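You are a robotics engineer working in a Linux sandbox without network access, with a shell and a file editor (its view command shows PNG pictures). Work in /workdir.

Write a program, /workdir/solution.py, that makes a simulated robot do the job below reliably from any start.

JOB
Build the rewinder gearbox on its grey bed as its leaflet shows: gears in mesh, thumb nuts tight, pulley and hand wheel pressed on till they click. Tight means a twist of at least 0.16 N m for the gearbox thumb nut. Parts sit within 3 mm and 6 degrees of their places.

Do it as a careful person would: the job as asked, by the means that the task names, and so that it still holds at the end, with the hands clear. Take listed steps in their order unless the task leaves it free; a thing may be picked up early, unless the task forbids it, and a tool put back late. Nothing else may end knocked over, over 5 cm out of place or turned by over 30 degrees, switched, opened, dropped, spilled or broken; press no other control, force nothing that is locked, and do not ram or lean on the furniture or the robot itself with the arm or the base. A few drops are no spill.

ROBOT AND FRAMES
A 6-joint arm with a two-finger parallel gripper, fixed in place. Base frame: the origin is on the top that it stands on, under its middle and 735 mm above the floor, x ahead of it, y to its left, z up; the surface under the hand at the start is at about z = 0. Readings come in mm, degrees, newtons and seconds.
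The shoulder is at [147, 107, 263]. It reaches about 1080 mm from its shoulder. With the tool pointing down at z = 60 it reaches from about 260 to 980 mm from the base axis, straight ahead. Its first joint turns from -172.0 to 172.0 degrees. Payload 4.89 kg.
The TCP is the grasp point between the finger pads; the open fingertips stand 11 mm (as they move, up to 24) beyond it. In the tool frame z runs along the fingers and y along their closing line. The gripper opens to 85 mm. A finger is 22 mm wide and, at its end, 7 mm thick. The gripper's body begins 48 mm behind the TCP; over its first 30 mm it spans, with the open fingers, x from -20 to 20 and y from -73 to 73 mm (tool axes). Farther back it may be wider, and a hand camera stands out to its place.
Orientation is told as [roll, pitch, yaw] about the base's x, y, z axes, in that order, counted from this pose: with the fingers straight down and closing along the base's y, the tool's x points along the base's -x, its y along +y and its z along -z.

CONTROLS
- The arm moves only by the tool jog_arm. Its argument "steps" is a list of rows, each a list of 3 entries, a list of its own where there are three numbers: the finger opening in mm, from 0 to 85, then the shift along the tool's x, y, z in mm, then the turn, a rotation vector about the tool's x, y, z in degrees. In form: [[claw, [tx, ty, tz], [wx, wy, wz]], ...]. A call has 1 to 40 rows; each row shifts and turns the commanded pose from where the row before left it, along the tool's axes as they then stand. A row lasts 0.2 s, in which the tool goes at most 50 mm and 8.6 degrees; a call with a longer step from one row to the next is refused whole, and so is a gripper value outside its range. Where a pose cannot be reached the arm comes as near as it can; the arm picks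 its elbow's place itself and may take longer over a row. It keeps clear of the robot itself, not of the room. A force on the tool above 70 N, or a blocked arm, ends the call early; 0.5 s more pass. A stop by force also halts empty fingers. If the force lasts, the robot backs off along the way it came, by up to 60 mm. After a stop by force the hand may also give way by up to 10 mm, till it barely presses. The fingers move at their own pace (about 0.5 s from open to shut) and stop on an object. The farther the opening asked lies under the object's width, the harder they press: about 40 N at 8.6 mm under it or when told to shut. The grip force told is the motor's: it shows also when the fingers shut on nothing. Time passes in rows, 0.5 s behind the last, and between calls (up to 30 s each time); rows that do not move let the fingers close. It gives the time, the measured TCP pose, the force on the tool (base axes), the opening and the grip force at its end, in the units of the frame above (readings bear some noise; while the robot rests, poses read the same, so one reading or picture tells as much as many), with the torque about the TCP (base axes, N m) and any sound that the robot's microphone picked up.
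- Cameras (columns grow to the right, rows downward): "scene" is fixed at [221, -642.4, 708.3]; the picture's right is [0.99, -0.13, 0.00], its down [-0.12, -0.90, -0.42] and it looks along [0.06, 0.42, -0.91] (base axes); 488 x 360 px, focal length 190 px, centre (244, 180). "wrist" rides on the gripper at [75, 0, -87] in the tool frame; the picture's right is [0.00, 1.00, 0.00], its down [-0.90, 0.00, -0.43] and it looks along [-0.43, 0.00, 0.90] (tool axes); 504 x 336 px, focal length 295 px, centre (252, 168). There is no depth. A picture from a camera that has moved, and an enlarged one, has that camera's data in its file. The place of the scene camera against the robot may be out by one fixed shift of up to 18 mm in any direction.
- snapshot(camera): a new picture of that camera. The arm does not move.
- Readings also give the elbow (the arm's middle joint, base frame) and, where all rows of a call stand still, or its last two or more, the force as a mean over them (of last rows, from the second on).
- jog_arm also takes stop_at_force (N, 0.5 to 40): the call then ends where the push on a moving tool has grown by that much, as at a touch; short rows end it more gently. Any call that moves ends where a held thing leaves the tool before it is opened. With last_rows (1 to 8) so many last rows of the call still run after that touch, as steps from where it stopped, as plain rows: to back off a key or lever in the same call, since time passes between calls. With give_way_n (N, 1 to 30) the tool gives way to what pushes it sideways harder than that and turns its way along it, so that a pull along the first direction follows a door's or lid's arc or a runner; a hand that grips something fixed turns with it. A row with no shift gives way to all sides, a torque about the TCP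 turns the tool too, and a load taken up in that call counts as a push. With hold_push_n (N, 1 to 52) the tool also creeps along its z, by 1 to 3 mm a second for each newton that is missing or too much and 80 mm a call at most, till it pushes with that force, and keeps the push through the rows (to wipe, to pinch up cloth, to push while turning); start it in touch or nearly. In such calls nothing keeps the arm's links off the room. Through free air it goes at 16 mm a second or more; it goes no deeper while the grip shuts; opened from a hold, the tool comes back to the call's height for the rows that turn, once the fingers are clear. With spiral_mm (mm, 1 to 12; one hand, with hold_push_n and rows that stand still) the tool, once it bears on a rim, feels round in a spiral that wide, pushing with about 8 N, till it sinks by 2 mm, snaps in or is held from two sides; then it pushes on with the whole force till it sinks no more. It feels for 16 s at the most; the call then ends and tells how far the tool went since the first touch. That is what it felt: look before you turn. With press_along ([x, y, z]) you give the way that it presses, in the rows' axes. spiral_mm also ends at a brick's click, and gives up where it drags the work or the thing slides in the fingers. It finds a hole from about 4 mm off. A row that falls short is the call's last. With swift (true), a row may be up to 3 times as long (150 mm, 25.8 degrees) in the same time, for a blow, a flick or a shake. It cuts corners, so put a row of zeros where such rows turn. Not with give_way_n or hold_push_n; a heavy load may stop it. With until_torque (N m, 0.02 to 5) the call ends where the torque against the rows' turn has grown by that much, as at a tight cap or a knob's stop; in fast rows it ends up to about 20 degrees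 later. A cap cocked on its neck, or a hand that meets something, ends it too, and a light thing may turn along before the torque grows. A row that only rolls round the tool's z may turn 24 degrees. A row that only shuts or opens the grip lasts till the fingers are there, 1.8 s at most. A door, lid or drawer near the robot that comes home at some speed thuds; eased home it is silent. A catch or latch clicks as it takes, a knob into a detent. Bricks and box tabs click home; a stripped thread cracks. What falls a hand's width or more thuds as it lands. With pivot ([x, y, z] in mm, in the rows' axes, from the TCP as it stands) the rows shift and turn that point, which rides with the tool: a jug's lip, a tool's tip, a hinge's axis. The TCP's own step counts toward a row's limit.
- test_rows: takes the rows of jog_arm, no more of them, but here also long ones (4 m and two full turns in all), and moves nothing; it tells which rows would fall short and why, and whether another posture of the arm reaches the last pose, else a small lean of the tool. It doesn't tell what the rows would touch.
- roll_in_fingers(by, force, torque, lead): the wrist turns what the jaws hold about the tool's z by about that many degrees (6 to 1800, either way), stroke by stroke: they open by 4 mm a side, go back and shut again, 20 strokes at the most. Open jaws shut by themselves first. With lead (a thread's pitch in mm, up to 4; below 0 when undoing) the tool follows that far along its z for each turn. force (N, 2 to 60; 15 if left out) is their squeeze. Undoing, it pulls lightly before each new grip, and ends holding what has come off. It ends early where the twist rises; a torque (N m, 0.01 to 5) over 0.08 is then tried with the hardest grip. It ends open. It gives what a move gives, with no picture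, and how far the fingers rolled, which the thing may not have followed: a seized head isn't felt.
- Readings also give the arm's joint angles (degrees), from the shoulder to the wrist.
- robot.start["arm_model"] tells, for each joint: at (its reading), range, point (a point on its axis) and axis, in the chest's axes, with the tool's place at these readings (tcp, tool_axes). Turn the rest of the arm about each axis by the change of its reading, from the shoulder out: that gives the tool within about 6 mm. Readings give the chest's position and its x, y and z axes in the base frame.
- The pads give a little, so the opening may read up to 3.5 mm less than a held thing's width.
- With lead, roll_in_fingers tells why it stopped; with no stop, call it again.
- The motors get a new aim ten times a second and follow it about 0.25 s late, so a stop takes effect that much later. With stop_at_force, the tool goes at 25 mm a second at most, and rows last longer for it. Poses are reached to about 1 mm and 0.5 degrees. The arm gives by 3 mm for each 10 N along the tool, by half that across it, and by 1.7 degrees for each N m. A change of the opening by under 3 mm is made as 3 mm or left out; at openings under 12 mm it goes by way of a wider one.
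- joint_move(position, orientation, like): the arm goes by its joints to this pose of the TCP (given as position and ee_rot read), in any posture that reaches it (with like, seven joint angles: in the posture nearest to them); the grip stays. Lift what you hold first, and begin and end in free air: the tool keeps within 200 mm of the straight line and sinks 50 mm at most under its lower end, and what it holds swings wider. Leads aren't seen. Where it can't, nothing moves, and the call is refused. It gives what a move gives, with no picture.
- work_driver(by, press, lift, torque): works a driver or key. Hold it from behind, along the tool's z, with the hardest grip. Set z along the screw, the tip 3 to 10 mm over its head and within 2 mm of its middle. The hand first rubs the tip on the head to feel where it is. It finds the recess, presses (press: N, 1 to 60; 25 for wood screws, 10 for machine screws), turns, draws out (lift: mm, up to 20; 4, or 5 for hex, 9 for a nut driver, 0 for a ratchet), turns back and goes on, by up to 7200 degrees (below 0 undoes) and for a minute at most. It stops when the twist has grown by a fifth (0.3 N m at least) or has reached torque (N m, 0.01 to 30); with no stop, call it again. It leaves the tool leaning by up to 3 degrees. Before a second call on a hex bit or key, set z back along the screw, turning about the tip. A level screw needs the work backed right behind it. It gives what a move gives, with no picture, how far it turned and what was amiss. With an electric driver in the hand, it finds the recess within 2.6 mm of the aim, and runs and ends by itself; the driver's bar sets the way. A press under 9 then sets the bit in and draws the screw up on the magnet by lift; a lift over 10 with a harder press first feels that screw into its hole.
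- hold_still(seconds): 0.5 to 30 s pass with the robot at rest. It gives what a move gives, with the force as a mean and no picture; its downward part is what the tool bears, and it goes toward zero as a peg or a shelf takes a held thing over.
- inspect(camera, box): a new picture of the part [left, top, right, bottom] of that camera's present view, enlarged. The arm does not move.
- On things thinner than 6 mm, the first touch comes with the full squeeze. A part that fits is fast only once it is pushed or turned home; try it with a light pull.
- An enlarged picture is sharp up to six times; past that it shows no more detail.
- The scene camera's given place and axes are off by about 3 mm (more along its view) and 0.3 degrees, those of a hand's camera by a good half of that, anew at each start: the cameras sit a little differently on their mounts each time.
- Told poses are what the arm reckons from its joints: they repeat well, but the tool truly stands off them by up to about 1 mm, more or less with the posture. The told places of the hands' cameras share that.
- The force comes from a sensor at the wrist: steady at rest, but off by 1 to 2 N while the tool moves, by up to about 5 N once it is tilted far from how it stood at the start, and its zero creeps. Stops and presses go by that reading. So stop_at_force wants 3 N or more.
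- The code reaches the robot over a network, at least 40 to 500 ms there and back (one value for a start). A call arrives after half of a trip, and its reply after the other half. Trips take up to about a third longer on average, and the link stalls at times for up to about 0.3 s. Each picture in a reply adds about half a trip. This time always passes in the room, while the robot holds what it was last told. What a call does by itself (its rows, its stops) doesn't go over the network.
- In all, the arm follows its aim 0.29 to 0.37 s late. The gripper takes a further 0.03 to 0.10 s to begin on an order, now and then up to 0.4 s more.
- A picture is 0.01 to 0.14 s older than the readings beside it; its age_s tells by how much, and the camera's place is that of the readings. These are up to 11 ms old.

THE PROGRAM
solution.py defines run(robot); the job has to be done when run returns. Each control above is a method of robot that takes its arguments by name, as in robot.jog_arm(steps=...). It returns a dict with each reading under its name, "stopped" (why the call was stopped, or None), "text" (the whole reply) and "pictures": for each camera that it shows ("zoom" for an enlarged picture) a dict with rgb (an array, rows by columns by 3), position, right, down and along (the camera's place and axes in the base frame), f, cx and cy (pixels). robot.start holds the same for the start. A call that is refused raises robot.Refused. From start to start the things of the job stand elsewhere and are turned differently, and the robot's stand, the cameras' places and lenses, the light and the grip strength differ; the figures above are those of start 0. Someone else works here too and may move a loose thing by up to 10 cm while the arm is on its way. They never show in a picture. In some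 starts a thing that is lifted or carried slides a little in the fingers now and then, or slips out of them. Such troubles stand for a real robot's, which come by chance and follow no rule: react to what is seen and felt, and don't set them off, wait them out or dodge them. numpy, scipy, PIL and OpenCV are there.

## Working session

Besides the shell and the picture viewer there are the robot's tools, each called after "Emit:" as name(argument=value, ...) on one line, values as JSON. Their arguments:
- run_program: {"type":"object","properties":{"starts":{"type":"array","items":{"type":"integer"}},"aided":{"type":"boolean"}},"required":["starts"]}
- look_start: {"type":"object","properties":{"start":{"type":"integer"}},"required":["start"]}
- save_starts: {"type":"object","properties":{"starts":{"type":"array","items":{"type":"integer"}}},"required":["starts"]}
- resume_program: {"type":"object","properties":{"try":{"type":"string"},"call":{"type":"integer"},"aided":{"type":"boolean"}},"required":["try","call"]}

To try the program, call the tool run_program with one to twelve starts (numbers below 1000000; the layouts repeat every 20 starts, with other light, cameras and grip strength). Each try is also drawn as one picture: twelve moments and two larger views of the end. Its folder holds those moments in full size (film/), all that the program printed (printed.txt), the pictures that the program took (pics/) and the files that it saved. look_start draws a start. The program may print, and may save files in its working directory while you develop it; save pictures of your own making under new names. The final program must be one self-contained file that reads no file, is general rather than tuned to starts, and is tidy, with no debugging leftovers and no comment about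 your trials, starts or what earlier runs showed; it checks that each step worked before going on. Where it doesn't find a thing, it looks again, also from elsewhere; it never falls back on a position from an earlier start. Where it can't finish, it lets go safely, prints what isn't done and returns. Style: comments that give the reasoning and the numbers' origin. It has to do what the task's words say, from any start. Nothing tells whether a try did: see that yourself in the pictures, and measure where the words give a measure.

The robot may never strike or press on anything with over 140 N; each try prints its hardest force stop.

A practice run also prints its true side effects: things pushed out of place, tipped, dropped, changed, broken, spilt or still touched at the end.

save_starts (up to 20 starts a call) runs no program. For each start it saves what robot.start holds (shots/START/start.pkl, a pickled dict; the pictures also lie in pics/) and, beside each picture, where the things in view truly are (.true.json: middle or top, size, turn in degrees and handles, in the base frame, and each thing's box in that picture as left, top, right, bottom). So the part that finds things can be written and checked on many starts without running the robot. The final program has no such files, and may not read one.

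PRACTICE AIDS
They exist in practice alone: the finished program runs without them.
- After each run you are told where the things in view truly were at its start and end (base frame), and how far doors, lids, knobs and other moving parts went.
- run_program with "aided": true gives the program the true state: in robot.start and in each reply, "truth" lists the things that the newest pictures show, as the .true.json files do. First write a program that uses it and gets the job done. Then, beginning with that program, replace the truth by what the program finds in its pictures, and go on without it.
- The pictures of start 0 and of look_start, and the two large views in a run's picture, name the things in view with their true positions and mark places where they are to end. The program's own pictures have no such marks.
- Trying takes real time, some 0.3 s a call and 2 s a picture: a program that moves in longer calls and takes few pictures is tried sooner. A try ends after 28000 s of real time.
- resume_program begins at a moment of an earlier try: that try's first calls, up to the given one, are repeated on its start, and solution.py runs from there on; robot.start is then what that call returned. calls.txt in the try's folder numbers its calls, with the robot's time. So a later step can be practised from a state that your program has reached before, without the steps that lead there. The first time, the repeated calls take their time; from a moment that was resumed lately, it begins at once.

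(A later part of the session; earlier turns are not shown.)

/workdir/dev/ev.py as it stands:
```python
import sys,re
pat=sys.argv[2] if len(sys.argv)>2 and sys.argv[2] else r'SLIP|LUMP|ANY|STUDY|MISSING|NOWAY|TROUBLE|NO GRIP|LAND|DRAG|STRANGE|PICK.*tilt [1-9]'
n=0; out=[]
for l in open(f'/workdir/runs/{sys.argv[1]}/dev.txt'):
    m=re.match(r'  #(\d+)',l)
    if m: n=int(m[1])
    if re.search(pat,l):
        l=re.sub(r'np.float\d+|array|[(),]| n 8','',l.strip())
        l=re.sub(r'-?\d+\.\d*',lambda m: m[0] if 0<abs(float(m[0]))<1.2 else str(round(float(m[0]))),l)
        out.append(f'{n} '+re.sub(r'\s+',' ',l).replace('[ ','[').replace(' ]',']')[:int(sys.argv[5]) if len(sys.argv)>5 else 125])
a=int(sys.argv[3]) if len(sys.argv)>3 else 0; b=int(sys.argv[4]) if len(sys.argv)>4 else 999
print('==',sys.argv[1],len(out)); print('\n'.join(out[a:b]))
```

```bash
cd /workdir; cat src/g_move.py
```

```text
# ---------------------------------------------------------------- getting about and looking round

LEAST_MATCH = 0.42      # in overviews the silhouettes of real parts match by 0.5 to 0.9
SURE_MATCH = 0.63       # from close by they reach 0.67; plugs and the like stay under 0.6


def looking_at(point, R, z):
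    """The tool's pose at that height from which the point shows in the middle of the picture's part over the fingers."""
    sight, camera = R @ about_y(-17) @ UP, R @ MOUNT.p
    return Pose(point + sight * (z + camera[2] - point[2]) / sight[2] - camera, R)


class Scout:
    """Moves the hand safely over the bench, and keeps the record of what stands on it."""

    def __init__(self, robot):
        self.robot = robot
        self.arm = Arm(robot)
        self.eye = Eye(self.arm)
        self.bench = None
        self.part, self.held = None, None       # the part in the fingers, and its pose in the tool's axes
        self.width = 0.0                        # how wide it is between the pads
        self.bias = None                        # how the picture at the grasp differed from that pose
        self.misses = []                        # (colour, place) where a close look showed no such part
        self.fallen = set()                     # kinds of which one may lie any way up
        self.looked_at = None                   # the middle of the last look round

    @property
    def load(self):
        return None if self.part is None else self.held.out(self.part.kind.corners)

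    def carrying_height(self):
        """Hand and load pass 16 mm over the studs and all parts."""
        return 16 + max([STUD_TOP] + [part.points[:, 2].max() for part in self.bench.parts if part is not self.part])

    def above(self, tool):
        points = np.concatenate([hand_corners(tool, self.arm.claw), arm_spine(tool) - LINK_RADIUS * UP])
        if self.part is not None:
            points = np.concatenate([points, tool.out(self.load)])
        return tool.raised(max(0.0, self.carrying_height() - points[:, 2].min()))

    def rise(self, claw=None):
        """Lifts the hand over all parts; only there do the fingers change their opening."""
        self.arm.go(self.above(self.arm.aim))
        if claw is not None and claw != self.arm.claw:
            self.arm.set_claw(claw)

    def routes(self, start, end):
        """Ways from start to end, the plain ones first: each end may first draw back from the leaflet,
        or toward the bed, before the hand turns."""
        bed = self.bench.bed
        detours = [[NONE, -80 * bed.R[:, 1], 0.4 * at_height(bed.out([0, -60, 0]) - pose.p, 0), -170 * bed.R[:, 1]]
                   for pose in (start, end)]
        for top in (0, 220, 320):
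            for i, j in sorted(itertools.product(range(4), repeat=2), key=sum):
                a, b = start.shifted(detours[0][i]), end.shifted(detours[1][j])
                a, b = (pose.raised(max(0.0, top - pose.p[2])) for pose in (a, b))
                for arc in (False, True):
                    yield between(start, a) + between(a, b, arc) + between(b, end)

    def searched_routes(self, start, end, clear):
        """Ways found by growing a tree of random clear steps from each end, till their newest tips can be joined."""
        dice, trees = np.random.default_rng(0), ([[start]], [[end]])
        for count in range(1500):
            tree, other = trees[count % 2], trees[1 - count % 2]
            way = tree[-1 - int(len(tree) * dice.random() ** 3)]
            base = way[-1].toward(between(way[-1], other[-1][-1])[0], dice.random())
            step = between(way[-1], self.above(Pose(base.p + dice.normal(0, 20, 3), turn(dice.normal(0, 4, 3)) @ base.R)))
            if all(map(clear, step)):
                tree.append(way + step)
                link = between(trees[0][-1][-1], trees[1][-1][-1])
                if all(map(clear, link)):
                    yield trees[0][-1] + link + trees[1][-1][::-1]

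    def clear_routes(self, start, end, points, search):
        """Routes that leave 10 mm of room to the points, or as much as their ends do."""
        def room(pose):
            return self.bench.room(pose, self.arm.claw, points, self.load)

        points = points[points[:, 2] > 25]
        wanted = min(11.0, room(start), room(end)) - 1
        if room(end) > -6:
            yield from (route for route in self.routes(start, end) if all(room(pose) > wanted for pose in route))
            if search:
                yield from self.searched_routes(start, end, lambda pose: room(pose) > wanted)

    def travel(self, goal):
        """Straight up, over everything or round it, and straight down to the goal."""
        arm, known = self.arm, self.bench.points(self.part)
        start, end = self.above(arm.aim), self.above(goal)
        for points in (np.concatenate([known, self.bench.clutter]), known):
            for route in itertools.islice(self.clear_routes(start, end, points, points is known), 8):
                poses = between(arm.aim, start) + [start] + route + [end] + between(end, goal)
                if arm.allows(poses):
                    return arm.move(poses)
        raise NoWay("there is no clear way for the arm")

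    def can_stand(self, poses):
        """Whether the robot's own check passes these poses, whatever it says of the way there."""
        way = between(self.arm.aim, poses[0], True)[::4] + poses
        short = self.robot.test_rows(steps=self.arm.rows(way)).get("would fall short", "")
        return all(int(row) <= len(way) - len(poses) for row in re.findall(r"\d+", short.split("(")[0]))

    # ---- the bed

    def spot_bed_from_above(self):
        """Looks outward from high up and near the robot's column, where the hand meets nothing."""
        arm = self.arm
        arm.go(Pose(at_height(arm.aim.p, max(400.0, arm.aim.p[2])), arm.aim.R))
        first = heading(arm.pose.p - SHOULDER)
        for offset in (0, -25, 25, -50, 50, -80, 80):
            azimuth = first + offset
            for radius, lean in ((340, -8), (400, 0)):
                poses = between(arm.aim, Pose(at_height(SHOULDER + radius * along(azimuth), 400), tool_axes(azimuth, lean)), True)
                if abs(azimuth) < 100 and arm.allows(poses):
                    arm.move(poses)
                    view = self.eye.wide()
                    self.eye.wood = wood_chroma(view)
                    bed = None if self.eye.wood is None else spot_bed(view, self.eye.wood)
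                    if bed is not None:
                        yield bed
                        arm.go(Pose(at_height(arm.aim.p, 400), arm.aim.R))
                    break

    def measure_bed(self, bed):
        """Pictures of the four holes with the hand turned all round and once leaning give the bed's
        place and the camera's true mount. None if they don't agree."""
        arm, eye, views = self.arm, self.eye, []
        swing = Posture(Pose(bed.p, DOWN)).swing
        for roll, z, lean in ((0, 210, 0), (-70, 130, 0), (-140, 130, 0), (-70, 150, 22),
                              (0, 130, 0), (70, 130, 0), (140, 130, 0), (70, 190, 0)):
            pose = looking_at(at_height(bed.p, BED_TOP), tool_axes(swing - roll, lean), z)
            if not views:
                arm.move(between(arm.aim, Pose(at_height(pose.p, 400), pose.R), True))
            if not arm.allows(between(arm.aim, pose)):
                continue
            arm.go(pose)
            if not views:       # a bed that was cut off in the overview may be out by a hole or two
                wide = eye.wide()
                contrast, bed = max((hole_contrast(wide, bed @ Pose([u, 0, 0]), 14, 5) for u in range(-72, 73, 18)), key=lambda k: k[0])
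                if contrast < 0.2:
                    return None
            views.append(eye.close(bed.out([[u, 0, BED_TOP] for u in HOLES]), 32))
        for _ in range(2):
            bed, error = calibrate(eye, views, bed)
        if error > 0.5:
            eye.mount = MOUNT
            return None
        return bed if np.median([label_side(view, bed) for view in views]) > 0 else bed @ Pose(NONE, about_z(180))

    # ---- the loose parts

    def stations(self, cells):
        """Poses for overviews, 45 mm higher than the leaflet, and which of the cells each one shows
        within 39 degrees of the vertical."""
        bench, options = self.bench, []
        for radius, lean in ((300, 22), (420, 22), (540, 22), (650, 22), (720, 12), (800, 0), (860, -8)):
            for azimuth in np.arange(-100, 101, 3000 / radius):
                pose = Pose(at_height(SHOULDER + radius * along(azimuth), 310), tool_axes(azimuth, lean))
                behind = bench.bed.into([pose.p, *arm_spine(pose)[:19]])[:, 1].max()
                if Posture(pose).reachable(10) and behind < (bench.wall or 340) - 100 and abs(bench.bed.into(pose.p)[0]) < HALF_SPAN:
                    view = self.eye.blind(pose)
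                    options.append((pose, view.shows(cells, 15) & (unit(view.camera.p - cells)[:, 2] > 0.78)))
        return options

    def overviews(self, cells):
        """Pictures in which each of these cells shows twice, as far as the arm can manage it."""
        self.rise(85.0)
        options, wanted, views = self.stations(cells), np.full(len(cells), 2), []
        while options:
            gains = np.array([(wanted[shown] ** 2).sum() for _, shown in options])
            if gains.max() < 6:
                break
            pose, shown = options.pop(int(np.argmax(gains / [600 + apart(k[0].p, self.arm.pose.p) for k in options])))
            try:
                if self.bench.wall is None:
                    poses = between(self.arm.aim, pose, True)
                    if not self.arm.allows(poses):
                        continue
                    self.arm.move(poses)
                else:
                    self.travel(pose)
            except NoWay:
                continue
            views.append(self.eye.wide())
            wanted[shown] = np.maximum(wanted[shown] - 1, 0)
            options = [k for k in options if apart(k[0].p, pose.p) > 90]
        return views

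    def hide_known(self, view, parts=()):
        """Leaves the fingers, the leaflet, the gearbox and these parts out of all searches in this picture."""
        parts = [*parts, *(k for k in self.bench.parts if k.fitted)]
        view.open = open_pixels(view, self.bench.hulls + [hull for part in parts for hull in part.hulls])
        return view

    def show_gearbox(self, view, kind):
        """Readies a picture for finding what lies on the gearbox: known parts are left out only where they
        show their own colour. White and steel differ from the grey bed by their brightness alone."""
        bench = self.bench
        view.open = open_pixels(view, bench.hulls[2:] + [bench.bed.out(stud.corners) for stud in BED_SOLIDS[2:]])
        for part in bench.parts:
            if part.fitted or part.score > SURE_MATCH:
                own = paint(view, "white" if part.kind is SHAFT else part.kind.colour)
                view.open *= cv2.dilate(hull_mask(view, part.hulls), np.ones((5, 5))) * own < 0.2
        bed = cv2.dilate(hull_mask(view, bench.hulls[:2]), np.ones((5, 5))) > 0.5
        if kind.colour in ("white", "steel") and bed.any():
            pale, light = paint(view, "white"), view.paints["all"][..., 2]
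            pale = pale * np.maximum(~bed, ramp(light - np.percentile(light[bed], 40), 0.25, 0.45))
            rims = pale > 0.5
            bores = ndimage.binary_fill_holes(rims) & ~ndimage.binary_opening(~rims, iterations=int(6 * view.scale(bench.bed.p)) + 1)
            view.paints[kind.colour] = np.maximum(pale, bores & ~rims)
        return view

    def enter(self, found, inside):
        """Puts these parts on record, the best match first, unless another one has their place."""
        for part in sorted(found, key=lambda k: -k.score):
            if part.score >= LEAST_MATCH and inside(part.place) and not any(part.overlaps(k) for k in self.bench.parts if not k.fitted):
                self.bench.parts.append(part)

    def take_stock(self, views, inside, wanted):
        """Brings the record of the loose parts in a region up to date. A part stays on it unless bare bench shows
        in its place or something else matches clearly better. The wanted kind is also looked for lying down."""
        def search(kind):
            tilts = kind.rests if kind is SHAFT else (0, *kind.rests) if kind is wanted else (0,)
            parts = [Part(kind, pose.raised(bench.bed.p[2]), score) for score, pose in sightings(views, kind, inside, tilts)]
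            return [part for part in parts if kind is not SHAFT or bench.could_lie(part)]

        bench = self.bench
        views = [self.hide_known(view) for view in views]
        bench.parts = [k for k in bench.parts if k.fitted or k.kind is not SHAFT or not (inside(k.place) or k.in_rack)]
        old = [k for k in bench.parts if not k.fitted and inside(k.place)]
        bench.parts = [k for k in bench.parts if k not in old]
        found = [k for k in old if all(colour_share(view, k, "wood") < 0.5 for view in views)]
        for part in found:
            part.score = max(LEAST_MATCH, match_silhouette(views, part.kind, part.pose, 0)[0] + 0.1)
        for part in old:        # it may have been nudged
            score, pose = match_silhouette(views, part.kind, part.pose, 9)
            found.append(Part(part.kind, pose, score))
        found += [part for kind in LOOSE_KINDS for part in search(kind)]
        if wanted in self.fallen:       # it may lie against a part of its colour; a shaft has none of its own
            self.enter([k for k in found if k.score > 0.55 or k.kind is RACK], inside)
            views = [self.hide_known(view, bench.parts) for view in views]
            found += search(wanted)
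        self.enter(found, inside)
        if sum(k.fitted and k.kind is SHAFT for k in bench.parts) < len(HOLES):
            bench.parts += [Part(SHAFT, rack.pose @ Pose([x, 0, RACK_FLOOR]), rack.score, in_rack=True)
                            for rack in bench.parts if rack.kind is RACK for x in RACK_HOLES]
            if SHAFT in self.fallen:
                self.find_standing(views, inside)

    def find_standing(self, views, inside):
        """A shaft that drops straight down may stay standing, on the bench or on the bed."""
        bench = self.bench
        known = cKDTree(bench.points()[bench.points()[:, 2] > 50, :2])
        for view in views:
            view.open = open_pixels(view, bench.hulls[2:])
        for score, pose in standing_shafts(views, bench.ground(level_grid(bench.bed, 600, 420, 2))):
            part = Part(SHAFT, pose, score)
            if score > LEAST_MATCH and inside(pose.p) and known.query(pose.p[:2])[0] > 12 and bench.could_lie(part):
                log('  STANDS', pose.p, round(score, 2))
                bench.parts.append(part)

    def survey(self, wanted=None):
        """Looks over all of the bench that the arm can reach."""
        bench, bed = self.bench, self.bench.bed
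        cells = level_grid(bed @ Pose([0, -50, 0]), 560, 320, 40).reshape(-1, 3)
        reach, q = np.hypot(*(cells - SHOULDER)[:, :2].T), bed.into(cells)
        views = self.overviews(cells[(reach > 170) & (reach < 1020) & ((np.abs(q[:, 0]) > 200) | (q[:, 1] < 150))])
        if bench.wall is None:
            score, leaflet = find_leaflet([self.hide_known(view) for view in views], bed)
            if score < 0.3:
                raise Trouble("the leaflet was not found")
            bench.add_leaflet(leaflet)
        bench.parts = [part for part in bench.parts if part.fitted]
        self.take_stock(views, lambda p: apart(p, SHOULDER) < 1060 and (np.abs(bed.into(p)[:2]) < [620, 440]).all(), wanted)
        bench.map_clutter(views)
        if wanted in self.fallen:
            self.search_gearbox(wanted)

    def look_round(self, place, wanted, radius=170.0):
        cells = level_grid(Pose(at_height(place, 0)), radius, radius, 30).reshape(-1, 3)
        cells = cells[np.hypot(*(cells - place)[:, :2].T) < radius]
        self.take_stock(self.overviews(cells), lambda p: apart(p, place) < radius, wanted)
        self.looked_at = place
        if wanted in self.fallen and self.bench.over(PLATE, place, radius - 90):
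            self.search_gearbox(wanted)

    def close_views(self, place, margin, others, count):
        """Enlarged pictures of a place from close by, past the other points and from sides as different as can be had."""
        bench, views, sights = self.bench, [], [UP]
        self.rise(85.0)
        points, others = bench.points_near(place), cKDTree(others)
        poses = [self.above(looking_at(place, tool_axes(yaw, lean), 140)) for yaw in range(0, 360, 20) for lean in (-30, -10, 10, 25)]
        poses = [k for k in poses if Posture(k).reachable(8) and bench.room(k, 85, points) > 15 and self.eye.blind(k).shows(place, 40)]
        poses = [k for k in poses if clearance(k, 85, bench.clutter) > 5] or poses
        poses = [k for k in poses if others.query(np.linspace(place, (k @ MOUNT).p, 30)[3:])[0].min() > 12] or poses
        while poses and len(views) < count:
            pose = min(poses, key=lambda k: max(unit((k @ MOUNT).p - place) @ sight for sight in sights))
            poses.remove(pose)
            with contextlib.suppress(NoWay):
                self.travel(pose)
                views.append(self.eye.close(place, margin))
                sights.append(unit(views[-1].camera.p - place))
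        return views

    def search_gearbox(self, kind):
        """Looks whether a fallen part lies on the bed or on what is built there, or leans on them."""
        bench, bed = self.bench, self.bench.bed
        self.robot.tag = 'gearbox'
        bench.parts = [k for k in bench.parts if k.fitted or k.kind is not kind or k.upright and kind is SHAFT or not bench.over(PLATE, k.place)]
        views = [self.show_gearbox(view, kind) for view in self.close_views(bed.out([0, 0, 30]), 150, bench.hulls[2], 6)]
        cells = level_grid(bed, 150, 50, 2.5) + np.arange(7, 60 if kind is SHAFT else 110, 2.5)[:, None, None, None] * UP
        for centre in lumps(views, kind, cells, bench.ridge_hides):
            log('  LUMP', kind.name, len(views), centre, truth_near(self, kind, centre))
            beside = [k for k in bench.parts if k.kind is kind and not k.fitted and k.score > 0.55]
            if all(cdist(k.points, [centre]).min() > 10 for k in beside):       # else it was found on the bench
                near = self.close_views(centre, kind.radius + kind.height / 2 + 20, bench.points(), 3)
                near = [self.show_gearbox(view, kind) for view in near]
                score, pose = any_pose([view for view in views + near if not bench.ridge_hides(view, centre)], kind, centre)
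                log('  ANY', round(score, 2), pose.out(kind.centre), round(tilt_of(pose)))
                if score > 0.45:
                    part = Part(kind, pose, 1.0)
                    part.studied = True
                    bench.parts = [k for k in bench.parts if k.fitted or k.kind is not kind or not k.overlaps(part)] + [part]
                    return

    def study(self, part):
        """Finds how a fallen part lies on the bench. Tells whether it is there."""
        bench, kind, place = self.bench, part.kind, part.place
        neighbours = [k for k in bench.parts if k is not part and k.score > SURE_MATCH and kind is SHAFT and k.kind is not SHAFT]
        views = self.close_views(place, kind.radius + kind.height / 2 + 30, bench.points(part), 3)
        views = [self.hide_known(view, neighbours) for view in views]
        spot, angle = at_height(place, bench.bed.p[2]), heading(part.pose.R[:, 0])
        rests = [best_rest(views, kind, spot, angle, (tilt,)) for tilt in (0, *kind.rests)]
        score, pose = max(rests, key=lambda k: k[0])
        free_score, free_pose = free_fit(views, kind, pose)
        log('  STUDY', kind.name, len(views), [round(k[0], 2) for k in rests], pose.out(kind.centre), 'free', round(free_score, 2), free_pose.out(kind.centre), round(tilt_of(free_pose)), truth_near(self, kind, place))
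        part.pose, part.studied = free_pose if free_score > score + 0.1 else pose, True
        return free_score > (0.55 if kind is SHAFT else SURE_MATCH)     # steel mirrors the bench

    def find_everything(self):
        for rough in self.spot_bed_from_above():
            bed = self.measure_bed(rough)
            if bed is not None:
                self.bench = Bench(bed)
                self.arm.go(Pose(at_height(self.arm.aim.p, 310), self.arm.aim.R))
                return self.survey()
        raise Trouble("the bed was not found")
```

```bash
cd /workdir; cat src/a_base.py src/j_run.py; cat dev/plan.py
```

```text
import contextlib
import functools
import itertools
import math
import re

import cv2
import numpy as np
from scipy import ndimage
from scipy.optimize import least_squares
from scipy.spatial import cKDTree
from scipy.spatial.distance import cdist
from scipy.spatial.transform import Rotation

# ---------------------------------------------------------------- geometry

UP = np.array([0.0, 0.0, 1.0])
DOWN = np.diag([-1.0, 1.0, -1.0])       # the tool's axes at roll = pitch = yaw = 0


def turn(vector):
    """Rotation matrix of a rotation vector in degrees."""
    return Rotation.from_rotvec(np.asarray(vector, float), degrees=True).as_matrix()


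def turn_of(matrix):
    return Rotation.from_matrix(matrix).as_rotvec(degrees=True)


def about_z(angle):
    c, s = math.cos(math.radians(angle)), math.sin(math.radians(angle))
    return np.array([[c, -s, 0.0], [s, c, 0.0], [0.0, 0.0, 1.0]])


def about_y(angle):
    c, s = math.cos(math.radians(angle)), math.sin(math.radians(angle))
    return np.array([[c, 0.0, s], [0.0, 1.0, 0.0], [-s, 0.0, c]])


def tool_axes(yaw, lean=0.0):
    """Fingers down, closing level; a positive lean raises the camera's side."""
    return about_z(yaw) @ about_y(lean) @ DOWN


def heading(vector):
    return math.degrees(math.atan2(vector[1], vector[0]))


def along(angle):
    return about_z(angle)[:, 0]


def wrap(angle, period=360.0):
    return (angle + period / 2) % period - period / 2


def unit(vector):
    return vector / np.linalg.norm(vector, axis=-1, keepdims=True)


def apart(a, b):
    """Level distance of two points."""
    return math.hypot(a[0] - b[0], a[1] - b[1])


def at_height(point, z):
    return np.array([point[0], point[1], z], float)


def climb(merit, x, spread, tries):
    """Improves x by random steps that shrink from `spread` to a tenth of it: (merit, x)."""
    dice, x, best = np.random.default_rng(0), np.array(x, float), merit(x)
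    for size in np.geomspace(1, 0.1, tries):
        trial = x + size * dice.normal(0, spread) * (dice.random(len(x)) < 0.6)
        value = merit(trial)
        if value > best:
            best, x = value, trial
    return best, x


class Pose:
    """A place and axes (columns) in an outer frame."""

    def __init__(self, p, R=None):
        self.p = np.array(p, float)
        self.R = np.eye(3) if R is None else np.array(R, float)

    def __matmul__(self, inner):
        return Pose(self.p + self.R @ inner.p, self.R @ inner.R)

    def inverse(self):
        return Pose(-self.R.T @ self.p, self.R.T)

    def out(self, points):
        return np.asarray(points, float) @ self.R.T + self.p

    def into(self, points):
        return (np.asarray(points, float) - self.p) @ self.R

    def shifted(self, shift):
        return Pose(self.p + shift, self.R)

    def raised(self, dz):
        return Pose(self.p + UP * dz, self.R)

    def toward(self, other, share):
        return Pose(self.p + share * (other.p - self.p), turn(share * turn_of(other.R @ self.R.T)) @ self.R)


class Trouble(Exception):
    """A step did not work; the text says what was seen or felt."""


class NoWay(Trouble):
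    """No clear way was found; the arm has not moved."""


class Missing(Trouble):
    """A part is not where the record has it."""


class Slipped(Trouble):
    """The held part has left the fingers."""


class Unfinished(Exception):
    """A step has failed in a way that starting it anew would not mend."""


# ---------------------------------------------------------------- the arm

# Link lengths as robot.start["arm_model"] gives them.
SHOULDER = np.array([60.0, 0.0, 263.0])     # where the first two joint axes cross
UPPER_ARM, FOREARM = 425.0, 392.2
WRIST_ASIDE, WRIST_LINK, WRIST_TO_TCP = 134.0, 100.0, 242.0
ROLL_LIMIT = 170.0                          # the last joint ends at 175 degrees
INNER_REACH = 285.0                         # nearer than this the wrist meets the robot's column


class Posture:
    """The arm's elbow-up posture for a tool pose."""

    def __init__(self, pose):
        z = pose.R[:, 2]
        self.wrist = pose.p - WRIST_TO_TCP * z
        w = self.wrist - SHOULDER
        self.radius = max(math.hypot(w[0], w[1]), WRIST_ASIDE + 1)
        self.swing = heading(w) - math.degrees(math.asin(WRIST_ASIDE / self.radius))
        ahead, left = along(self.swing), along(self.swing + 90)
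        self.forearm_end = self.wrist - WRIST_LINK * unit(np.cross(z, left)) - WRIST_ASIDE * left
        a, b = (self.forearm_end - SHOULDER) @ ahead, self.forearm_end[2] - SHOULDER[2]
        self.stretch = math.hypot(a, b)
        fold = (UPPER_ARM ** 2 + self.stretch ** 2 - FOREARM ** 2) / (2 * UPPER_ARM * self.stretch)
        rise = math.atan2(b, a) + math.acos(min(1.0, max(-1.0, fold)))
        self.elbow = SHOULDER + UPPER_ARM * (math.cos(rise) * ahead + math.sin(rise) * UP)
        y0 = unit(left - (left @ z) * z)
        y = pose.R[:, 1]
        self.roll = math.degrees(math.atan2(np.cross(y0, y) @ z, y0 @ y))
        self.sideways = math.degrees(math.asin(np.clip(z @ left, -1, 1)))
        link, forearm = self.wrist - self.forearm_end - WRIST_ASIDE * left, self.forearm_end - self.elbow
        self.nod = math.degrees(math.atan2(np.cross(link, forearm) @ left, link @ forearm))

    def reachable(self, spare=0.0):
        # 5 mm short of the straight arm the elbow still bends by 13 degrees and steers well.
        # With the tool 90 degrees sideways two wrist joints line up; the first of them nods from -156 to 183.
        return (self.stretch < UPPER_ARM + FOREARM - 5 - spare and self.radius > INNER_REACH + spare
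                and abs(self.roll) < ROLL_LIMIT - spare / 2 and abs(self.sideways) < 60 and abs(self.nod) < 140)


def between(a, b, arc=False):
    """Poses from a to b, one row apart. The last joint is never led through its end stop;
    with arc the way goes round the robot's column instead of straight."""
    whole = turn_of(b.R @ a.R.T)
    pa, pb = Posture(a), Posture(b)
    spin = (pb.swing - pa.swing) - (pb.roll - pa.roll)
    if np.linalg.norm(whole) < 30 and abs(spin) < 90:
        spin = 0.0
    rest = turn_of(about_z(-spin) @ b.R @ a.R.T)
    ra, rb = apart(a.p, SHOULDER), apart(b.p, SHOULDER)
    ha, hb = heading(a.p - SHOULDER), heading(b.p - SHOULDER)
    length = math.hypot(max(ra, rb) * math.radians(hb - ha), rb - ra, b.p[2] - a.p[2]) if arc else np.linalg.norm(b.p - a.p)
    count = max(1, math.ceil(length / 45), math.ceil((abs(spin) + np.linalg.norm(rest)) / 8))     # a row's limits: 50 mm, 8.6 degrees
    poses = []
    for t in np.arange(1, count + 1) / count:
        p = a.p + t * (b.p - a.p)
        if arc:
            p = at_height(SHOULDER + along(ha + t * (hb - ha)) * (ra + t * (rb - ra)), p[2])
        poses.append(Pose(p, about_z(t * spin) @ turn(t * rest) @ a.R))
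    return poses


class Arm:
    """Turns poses into rows of jog_arm and keeps the newest readings."""

    def __init__(self, robot):
        self.robot = robot
        self.heard = []
        self.take(robot.start)
        self.claw = 85.0

    def take(self, reply):
        R = Rotation.from_euler("xyz", reply["ee_rot"], degrees=True).as_matrix() @ DOWN
        self.pose = self.aim = Pose(reply["position"], R)
        self.force = np.array(reply["contact_force"], float)
        self.gap = reply["finger_gap"]
        if reply.get("heard"):
            self.heard.append(str(reply["heard"]))
        return reply

    def rows(self, poses):
        rows, before = [], self.aim
        for pose in poses:
            step = before.inverse() @ pose
            rows.append([float(self.claw), step.p.tolist(), turn_of(step.R).tolist()])
            before = pose
        return rows

    def still(self, count):
        return [[float(self.claw), [0.0, 0.0, 0.0], [0.0, 0.0, 0.0]] for _ in range(count)]

    def jog(self, rows, **options):
        """Runs the rows, 40 a call; returns why it stopped early, or None."""
        for first in range(0, len(rows), 40):
            stopped = self.take(self.robot.jog_arm(steps=rows[first:first + 40], **options))["stopped"]
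            if stopped and "left the tool" in stopped:
                raise Slipped("it slipped out of the fingers")
            if stopped:
                return stopped
        return None

    def follow(self, poses, **options):
        """Rows count from the commanded pose, which is not told, so `aim` keeps track of it."""
        stopped = self.jog(self.rows(poses) + self.still(1), **options)
        miss = poses[-1].inverse() @ self.pose
        if not stopped and np.linalg.norm(self.force) > 4:
            self.aim = poses[-1]        # the arm gives under a load
        elif not stopped and np.linalg.norm(miss.p) < 1.5:
            # The servo lands within 0.6 mm, so only a share of a small miss is a wrong idea of the aim.
            self.aim = poses[-1] @ Pose(0.4 * miss.p, turn(0.4 * turn_of(miss.R)))
        return stopped

    def move(self, poses):
        """Goes through free air to the last of these poses."""
        for _ in range(3):
            stopped = self.follow(poses)
            if stopped:
                raise Trouble("the arm was stopped: " + stopped)
            if np.linalg.norm(self.pose.p - poses[-1].p) < 1.5:
                return
            poses = between(self.aim, poses[-1])
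        if np.linalg.norm(self.pose.p - poses[-1].p) > 6:
            raise Trouble("the arm does not get where it should")

    def go(self, pose):
        self.move(between(self.aim, pose))

    def feel(self, pose, force, by_way_of=()):
        """Goes toward the pose till it meets that force; tells whether it met something."""
        poses = [self.aim]
        for goal in (*by_way_of, pose):
            poses += between(poses[-1], goal)
        if not self.follow(poses[1:], stop_at_force=force):
            return np.linalg.norm(self.force) > 4
        # After such a stop the commanded pose lies on the rows' line, as far along as the tool got.
        line = [a.toward(b, np.clip((self.pose.p - a.p) @ (b.p - a.p) / (np.sum((b.p - a.p) ** 2) + 1e-9), 0, 1))
                for a, b in zip(poses, poses[1:])]
        self.aim = min(line, key=lambda k: np.linalg.norm(k.p - self.pose.p))
        return True

    def allows(self, poses):
        """Whether the robot's own check for reach and self-collision passes these poses."""
        picks = poses[::-1][::len(poses) // 40 + 1][::-1]
        return "would fall short" not in self.robot.test_rows(steps=self.rows(picks))

    def set_claw(self, opening):
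        self.claw = opening
        self.follow([self.aim])


def run(robot):
    job = Job(robot)
    try:
        job.build()
    except (Trouble, Unfinished, robot.Refused) as trouble:
        print(f"Stopped: {trouble}.")
        print("Not done: " + ", ".join(step.kind.name for step in job.todo) + ".")
    else:
        print("The gearbox is built.")
    try:
        job.withdraw()
    except (Trouble, robot.Refused) as trouble:
        print(f"The hand could not draw back all the way: {trouble}.")
import sys,time; sys.path.insert(0,'/workdir/dev')
from dl import *
def log(*a): pass
def mkjob(s):
    d=surv(s); bed=Pose(at_height(d['bed'].p,0),d['bed'].R); V=[v for v in d['views'] if v.tag=='survey']
    if s==19: bed=bed@Pose([36,0,0])
    j=Job.__new__(Job); j.fallen=set(); j.eye=d['eye']; j.bench=Bench(bed); j.part=None; j.misses=[]
    class A: claw=85.; aim=pose=V[-1].tool
    j.arm=A(); j.can_stand=lambda p: True
    j.bench.add_leaflet(find_leaflet([j.hide_known(v) for v in V],bed)[1])
    j.take_stock(V,lambda p: apart(p, SHOULDER) < 1060 and (np.abs(bed.into(p)[:2]) < [620, 440]).all(),None); j.bench.map_clutter(V)
    return j
def lean_of(t): return round(math.degrees(math.atan2(t.R[2,0],-t.R[2,2])))
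def descr(j,part,g):
    held=g.tool.inverse()@g.pose; l,t=g.landing
    return f'l{lean_of(g.tool)} c{g.room:.0f} w{g.width}'+(f' n{len(g.way)}' if len(g.way)!=8 else '')+f' ->l{l:.0f} t{t:.0f}'
if __name__=='__main__':
  for s in map(int,sys.argv[1:]):
    j=mkjob(s); B=j.bench; out=f'{s}: n={len(B.parts)}'; t0=time.time()
    for st in STEPS:
        c=j.candidates(st.kind)
        if not c: out+=f' NONE {st.kind.name}'; continue
        part=c[0]
        try:
            g=GraspSearch(B,part,j.carrying_height(),j.can_stand).best()
            if not g.final or g.room<2 or len(g.way)!=8: out+=f' | {st.kind.name[:7]} r{apart(g.tool.p,SHOULDER):.0f} '+descr(j,part,g)
        except NoWay: out+=f' | FAIL {st.kind.name} {B.bed.into(part.pose.p)[:2].round()} r{apart(part.pose.p,SHOULDER):.0f}'
        part.fitted=True; part.pose=B.bed@Pose([st.u,0,st.seat])
    print(out,f't{time.time()-t0:.0f}',flush=True)
```

```bash
cd /workdir; cat src/f_room.py src/d_parts.py
```

```text
# ---------------------------------------------------------------- keeping clear

@functools.lru_cache(None)
def hand_boxes(gap):
    """The hand as boxes in the tool's axes, mirrored in y: corner, corner and the room to leave.
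    The sizes are those described, and the linkage's as seen in pictures."""
    tip, g = tip_reach(gap), gap / 2
    swing = math.radians(33) - math.asin((g - 5.7) / 57.5)
    knee, heel = np.array([g + 31, tip - 51]), np.array([37 + 32 * math.cos(swing), -84 + 32 * math.sin(swing)])
    inner = 5.7 + (g - 5.7) * 29 / (tip + 33)
    shin, calf = (2 * knee + heel) / 3, (knee + 2 * heel) / 3
    return np.array([
        (-11, g, tip - 20, 11, g + 8, tip, 0),                          # fingertips
        (-11, g, tip - 37, 11, g + 17, tip - 20, 1),                    # rest of the pads
        (-20, min(g, inner), -48, 20, g + 14, tip - 40, 1),             # inner links
        (-14, g, knee[1], 14, knee[0], tip - 37, 2),                    # outer links, in four steps
        (-14, g, shin[1], 14, max(knee[0], shin[0]), knee[1], 2),
        (-14, g, calf[1], 14, max(shin[0], calf[0]), shin[1], 2),
        (-14, -heel[0], heel[1] - 9, 14, heel[0], calf[1], 2),
        (-20, -42, -78, 20, 42, -48, 2),                                # body
        (-38, -42, -140, 38, 42, -78, 2),
        (38, -46, -104, 96, 46, -68, 5),                                # camera
    ], float)


def hand_corners(tool, gap, first=0):
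    picks = [[x, y, z] for x in (0, 3) for y in (1, 4) for z in (2, 5)]
    corners = hand_boxes(gap)[first:, picks].reshape(-1, 3)
    return tool.out(np.concatenate([corners, corners * [1, -1, 1]]))


LINK_RADIUS = 44.0      # the wrist's links are 80 mm thick; the arm's model is good to some 4 mm


def arm_spine(tool):
    """Points along the middle of the wrist's links and the forearm, with the ends of their housings."""
    posture = Posture(tool)
    wrist, end, z = posture.wrist, posture.forearm_end, tool.R[:, 2]
    middle = end + WRIST_ASIDE * along(posture.swing + 90)
    links = ((wrist + 110 * z, wrist - 20 * z, 6), (1.1 * wrist - 0.1 * middle, 1.1 * middle - 0.1 * wrist, 6),
             (middle, 1.15 * end - 0.15 * middle, 7), (end, posture.elbow, 14))
    return np.concatenate([np.linspace(*link) for link in links])


def box_distance(q, low, high):
    """Signed distance of points to boxes."""
    d = np.maximum(low - q[:, None], q[:, None] - high)
    return np.linalg.norm(np.maximum(d, 0), axis=2) + np.minimum(d.max(2), 0)


def clearance(tool, gap, points, load=None):
    """The least room in mm between the robot, with what it holds (points in the tool's axes),
    and the points; 30 stands for plenty."""
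    room, q = 30.0, tool.into(points)
    near = q[(np.abs(q[:, 0] - 28) < 100) & (np.abs(q[:, 1]) < 105) & (np.abs(q[:, 2] + 58) < 112)]
    if len(near):
        boxes = hand_boxes(gap)
        near[:, 1] = np.abs(near[:, 1])
        room = min(room, (box_distance(near, boxes[:, :3], boxes[:, 3:6]) - boxes[:, 6]).min())
    if load is not None and len(q):
        room = min(room, box_distance(q, load.min(0), load.max(0)).min())
    spine = arm_spine(tool)
    tall = points[points[:, 2] > spine[:, 2].min() - LINK_RADIUS - 30]
    return min(room, cdist(tall, spine).min() - LINK_RADIUS) if len(tall) else room


HALF_SPAN = 600.0       # the hand keeps this near to the bed; as far off stands the robot, at the bench's end


class Bench:
    """What is known to stand on the bench."""

    def __init__(self, bed):
        self.bed, self.parts = bed, []
        self.fixed = bed.out(np.concatenate([solid.points for solid in BED_SOLIDS]))
        self.hulls = [bed.out(solid.corners) for solid in BED_SOLIDS[:2]]
        self.wall = None                    # how far behind the bed the bench ends
        self.cells = level_grid(Pose(at_height(bed.p, 0), bed.R), 640, 480, 10)
        self.bare = np.zeros(self.cells.shape[:2], bool)        # where the bench's own top was seen
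        self.usable = None                  # the same at the start, with the places of the job's own things
        self.clutter = np.zeros((0, 3))     # the outside of whatever else may stand there

    def add_leaflet(self, pose):
        points = pose.out(tent_points(*LEAFLET))
        self.fixed = np.concatenate([self.fixed, points])
        self.hulls.append(points)

    def map_clutter(self, views):
        """A point that is seen in front of bare wood is empty. What can't be shown empty that way,
        and is neither a part nor the bed or leaflet, is kept away from where there is a choice."""
        levels = self.cells + np.arange(0, 201, 20)[:, None, None, None] * UP
        empty, seen = np.zeros(levels.shape[:3], bool), np.zeros(self.bare.shape, bool)
        for view in views:
            wood = cv2.erode(paint(view, "wood"), np.ones((3, 3))) * view.open
            empty |= [(sample(wood, view.project(k)) > 0.5) & (view.camera.into(k)[..., 2] > 8) for k in levels]
            seen |= sample(view.open, view.project(self.cells)) > 0.5
        self.bare |= empty[0]
        known = cKDTree(self.points()[:, :2]).query(self.cells[..., :2])[0] < 25
        if self.usable is None:
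            self.usable = self.bare | known
        filled = ~np.logical_or.accumulate(empty) & seen & ~known
        self.clutter = levels[filled & ~ndimage.binary_erosion(filled)] + 20 * UP
        wide = cv2.erode(self.bare.astype(np.uint8), np.ones((3, 3), np.uint8)) > 0
        self.wall = max(self.bed.into(self.cells[wide])[:, 1].max() + 15, self.bed.into(self.fixed)[:, 1].max())

    def over(self, solid, points, margin=0.0):
        """Whether the points are over that part of the bed, or within the margin of it."""
        return (np.abs(self.bed.into(points)) < solid.corners.max(0) + margin)[..., :2].all(-1)

    def could_lie(self, part):
        """Whether the part's place was free at the start; else it is some other thing that looks like it."""
        cells = cKDTree(self.cells[..., :2].reshape(-1, 2)).query(part.points[:, :2], 4)[1]
        return self.usable is None or self.usable.ravel()[cells].mean() > 0.85

    def ground(self, points):
        """The points dropped onto the bench or the bed."""
        z = np.max([self.over(solid, points) * solid.corners[:, 2].max() for solid in (PLATE, RIDGE)], 0)
        return points * [1, 1, 0] + (self.bed.p[2] + z[..., None]) * UP

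    def ridge_hides(self, view, points):
        sight, under = view.camera.p - points, BED_TOP - self.bed.into(points)[..., 2:]
        return (under[..., 0] > 0) & np.any([self.over(RIDGE, points + t * sight * under / sight[..., 2:]) for t in (0, 0.5, 1)], 0)

    def points(self, without=None):
        return np.concatenate([self.fixed] + [part.points for part in self.parts if part is not without])

    def points_near(self, point, without=None):
        points = self.points(without)
        return points[(np.hypot(*(points - point)[:, :2].T) < 380) | (points[:, 2] > 100)]

    def room(self, tool, gap, points, load=None):
        """The least room to these points, the bench's top and the wall; below 0 also where out of reach."""
        if not Posture(tool).reachable() or abs(self.bed.into(tool.p)[0]) > HALF_SPAN:
            return -50.0
        corners, spine = hand_corners(tool, gap, 2), arm_spine(tool)
        # test_rows takes no heed of the fingers' opening, so the open hand is kept off the forearm here.
        if cdist(hand_corners(tool, 85.0), spine[-14:]).min() < LINK_RADIUS + 30:
            return -50.0
        room = min(clearance(tool, gap, points, load), corners[:, 2].min() - 2, spine[:, 2].min() - LINK_RADIUS - 10)
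        if self.wall is not None:
            behind = max(self.bed.into(corners)[:, 1].max(), self.bed.into(spine)[:, 1].max() + LINK_RADIUS)
            room = min(room, self.wall - 12 - behind)
        return room


# ---------------------------------------------------------------- the parts

def circle(radius, z, count):
    a = np.linspace(0, 2 * math.pi, count, endpoint=False)
    return np.stack([radius * np.cos(a), radius * np.sin(a), z + 0 * a], 1)


class Disc:
    """An upright cylinder: corners span its hull, points lie on its faces about 6 mm apart."""

    def __init__(self, radius, low, high, x=0.0):
        count = max(8, int(radius * 1.2))
        self.volume, self.middle = math.pi * radius ** 2 * (high - low), (low + high) / 2
        self.corners = np.concatenate([circle(radius, z, 20) for z in (low, high)]) + [x, 0, 0]
        wall = [circle(radius, z, count) for z in np.linspace(low, high, math.ceil((high - low) / 9) + 1)]
        face = [circle(r, high, max(6, int(r * 1.2))) for r in np.arange(radius - 6, 0, -7.0)]
        self.points = np.concatenate(wall + face + [[[0, 0, high]]]) + [x, 0, 0]


class Block:
    def __init__(self, half_x, half_y, top):
        self.volume, self.middle = 4 * half_x * half_y * top, top / 2
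        self.corners = np.array([[x, y, z] for x in (-half_x, half_x) for y in (-half_y, half_y) for z in (0, top)], float)
        x, y = (np.linspace(-h, h, math.ceil(h / 3) + 1) for h in (half_x, half_y))
        self.points = np.stack(np.meshgrid(x, y, [top]), -1).reshape(-1, 3)


class Grip:
    """A stretch of a part's axis over which it is `width` wide; the pads need `least` mm of it."""

    def __init__(self, width, low, high, least=7.0):
        self.width, self.low, self.high, self.least = width, low, high, least


class Kind:
    """A kind of part; its frame lies in the middle of its foot. It is fitted with the first of its grips
    and the fingertips at height `tips`. Once fallen, its axis rests at one of the tilts in `rests`.
    It looks the same after a turn by `period` about its z; `sweep` is room for what may be anywhere round it.
    `marked` is 1 if only its top, -1 if only its foot has a middle that stands out from its paint."""

    def __init__(self, name, colour, solids, outline, grips=(), tips=0.0, rests=(), period=0, sweep=(), marked=0):
        self.name, self.colour, self.solids, self.outline = name, colour, solids, outline
        self.grips, self.tips, self.rests, self.period, self.marked = grips, tips, rests, period, marked
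        self.points = np.concatenate([solid.points for solid in (*solids, *sweep)])
        self.corners = np.concatenate([solid.corners for solid in solids])
        self.radius, self.height = np.hypot(*self.corners.T[:2]).max(), self.corners[:, 2].max()
        self.centre = UP * np.average([k.middle for k in solids], weights=[k.volume for k in solids])
        self.either_way = len(solids) == 1          # a plain cylinder or bar has no top
        self.topple = math.degrees(math.atan2(self.radius, self.centre[2]))     # tilted less, it falls back on its foot

    def resting(self, spot, angle, tilt=0.0):
        """Its pose on a level surface, with its centre over the spot and its top tilted toward that heading."""
        R = about_z(angle) @ about_y(tilt)
        return Pose(spot - at_height(R @ self.centre, (self.corners @ R[2]).min()), R)


def spacer_kind(name, h):
    outline = Outline(rings=[(7.3, h, ALL), (4.2, h - 0.8, ALL), (7.5, 0.3, NEAR)], walls=[(7.5, 1, h - 1)])
    return Kind(name + " spacer", "white", [Disc(7.5, 0, h)], outline, [Grip(15, 0, h, min(7.0, 0.55 * h))], max(2.0, h - 22.0), (90,))


def hub_outline(low, h):
    return Outline(rings=[(4.2, h - 0.8, ALL), (6.0, h, ALL), (7.0, h - 1, FAR)], walls=[(7.0, low, h - 2)])


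# All sizes were measured from enlarged pictures. The fingers take 20 mm of a part's length where
# it has so much, and keep 2 mm over the bench or over a gear's big wheel. On the pulley they go
# down to the bench, to get both of its thin flanges. The tilts at rest follow from the shapes.
WHEEL, PINION, BY_THE_WHEEL = Disc(25.5, 0, 8), Disc(13.5, 8, 19), Grip(51, 0, 8, 4.5)
PINION_BORE = Outline(rings=[(4.2, 18.2, ALL), (5.0, 19, FAR)])
SHAFT = Kind("shaft", "steel", [Disc(4, 0, 72)],
             Outline(rings=[(2.8, 72, ALL), (4.0, 70.8, ALL)], walls=[(4.0, 40, 69)]), [Grip(8, 46, 71, 8)], 52.0, (90,))
FREE_SHAFT = Outline(rings=[*SHAFT.outline.rings, (4.0, 1.2, NEAR)], walls=[(4.0, 3, 69)])      # out of any hole
SPACERS = [spacer_kind(*k) for k in (("short", 8), ("medium", 18), ("long", 28), ("extra long", 38))]
PURPLE = Kind("purple gear", "purple", [WHEEL, PINION, Disc(7, 19, 62)], hub_outline(24, 62),
              [Grip(14, 22, 61, 10), BY_THE_WHEEL], 40.0, (109,))
GREEN, YELLOW = (Kind(colour + " gear", colour, [WHEEL, PINION], PINION_BORE, [Grip(27, 8, 19), BY_THE_WHEEL], 10.0, (90, 180))
                 for colour in ("green", "yellow"))
ORANGE = Kind("orange gear", "orange", [WHEEL, Disc(7, 8, 32)], hub_outline(10, 32),
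              [Grip(14, 8, 31, 10), BY_THE_WHEEL], 12.0, (90, 128))
GEARS = [PURPLE, GREEN, YELLOW, ORANGE]
PILLAR = Kind("pillar", "teal", [Disc(9, 0, 49)],
              Outline(rings=[(8.8, 49, ALL), (3.2, 48.2, ALL), (9.0, 0.3, NEAR)], walls=[(9.0, 1, 48)]), [Grip(18, 0, 49)], 28.0, (90,))
NUT = Kind("thumb nut", "red", [Disc(7.5, 0, 4), Disc(12.5, 4, 14)],
           Outline(rings=[(5.15, 14, ALL), (3.4, 14, ALL)]), [Grip(25, 4, 14, 4)], 2.0, (90, 180), marked=1)
PULLEY = Kind("pulley", "blue", [Disc(17, 0, 12.7), Disc(8.6, 12.7, 14)],
              Outline(rings=[(16.9, 12.6, ALL), (8.6, 14, ALL), (17.0, 0.3, NEAR)]),
              [Grip(34, 0, 12.7, 9.5)], 0.3, (90, 180), marked=-1)
HAND_WHEEL = Kind("hand wheel", "blue", [Disc(28, 0, 11), Disc(9.4, 11, 14)],
                  Outline(rings=[(27.8, 11, FAR), (9.4, 14, ALL), (28.0, 0.3, NEAR)]), [Grip(56, 0, 11, 6)], 2.0, (94, 150),
                  sweep=[Disc(26, 11, 38)])     # its black handle
COVER_HOLES = ((-100, 3.3), (-54, 7.5), (-18, 4.4), (18, 4.4), (54, 7.5), (100, 3.3))
COVER = Kind("cover", "teal", [Block(112, 16, 8)],
             Outline(rings=[(r, 8, ALL, u, 0) for u, r in COVER_HOLES],
                     lines=[((-100, v, 8), (100, v, 8)) for v in (-16, 16)]), [Grip(32, 0, 8, 4)], 2.0, period=180)
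RACK = Kind("rack", "black", [Block(70, 18, 20)], None, period=180)
RACK_HOLES, RACK_FLOOR = (-51.0, -17.0, 17.0, 51.0), 4.0
LOOSE_KINDS = [RACK, COVER, *GEARS, HAND_WHEEL, PULLEY, PILLAR, NUT, *SPACERS]
PLATE, RIDGE = Block(134, 34, 6), Block(112, 16, BED_TOP)
BED_SOLIDS = [PLATE, RIDGE] + [Disc(3, BED_TOP, STUD_TOP, u) for u in STUDS]


def tilt_of(pose):
    return math.degrees(math.acos(np.clip(pose.R[2, 2], -1, 1)))


class Part:
    """A part on the bench; score tells how well it matched, from 0 to 1 for one seen from close by."""

    def __init__(self, kind, pose, score=0.0, in_rack=False):
        self.kind, self.pose, self.score, self.in_rack = kind, pose, score, in_rack
        self.studied = self.fitted = False

    @property
    def points(self):
        return self.pose.out(self.kind.points)

    @property
    def hulls(self):
        return [self.pose.out(solid.corners) for solid in self.kind.solids]

    @property
    def place(self):
        return self.pose.out(self.kind.centre)

    @property
    def upright(self):
        return tilt_of(self.pose) < 3

    def overlaps(self, other):
        """Whether the middle of either lies within the other, as seen from above."""
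        return any(np.hypot(*(a.points - b.place)[:, :2].T).min() < 5 for a, b in ((self, other), (other, self)))
```

```bash
cd /workdir; ls runs | tail -5; ls runs/034* | head -30; python dev/ev.py 034 'hand wheel|MISSING|STUDY|NO GRIP|NOWAY|TROUBLE' 0 40 220 | grep -A25 -m1 '21' | cut -c1-250 | head -60
```

```text
034_start27
034_start28
034_start29
034_start30
034_start31
runs/034_start20:
calls.txt
dev.txt
film
film.png
log.pkl
pics
printed.txt
solution.py

runs/034_start21:
calls.txt
dev.txt
film
film.png
log.pkl
pics
printed.txt
solution.py

runs/034_start22:
calls.txt
dev.txt
film
film.png
log.pkl
pics
printed.txt
solution.py
Traceback (most recent call last):
  File "/workdir/dev/ev.py", line 4, in <module>
    for l in open(f'/workdir/runs/{sys.argv[1]}/dev.txt'):
             ~~~~^^^^^^^^^^^^^^^^^^^^^^^^^^^^^^^^^^^^^^^^
FileNotFoundError: [Errno 2] No such file or directory: '/workdir/runs/034/dev.txt'
```

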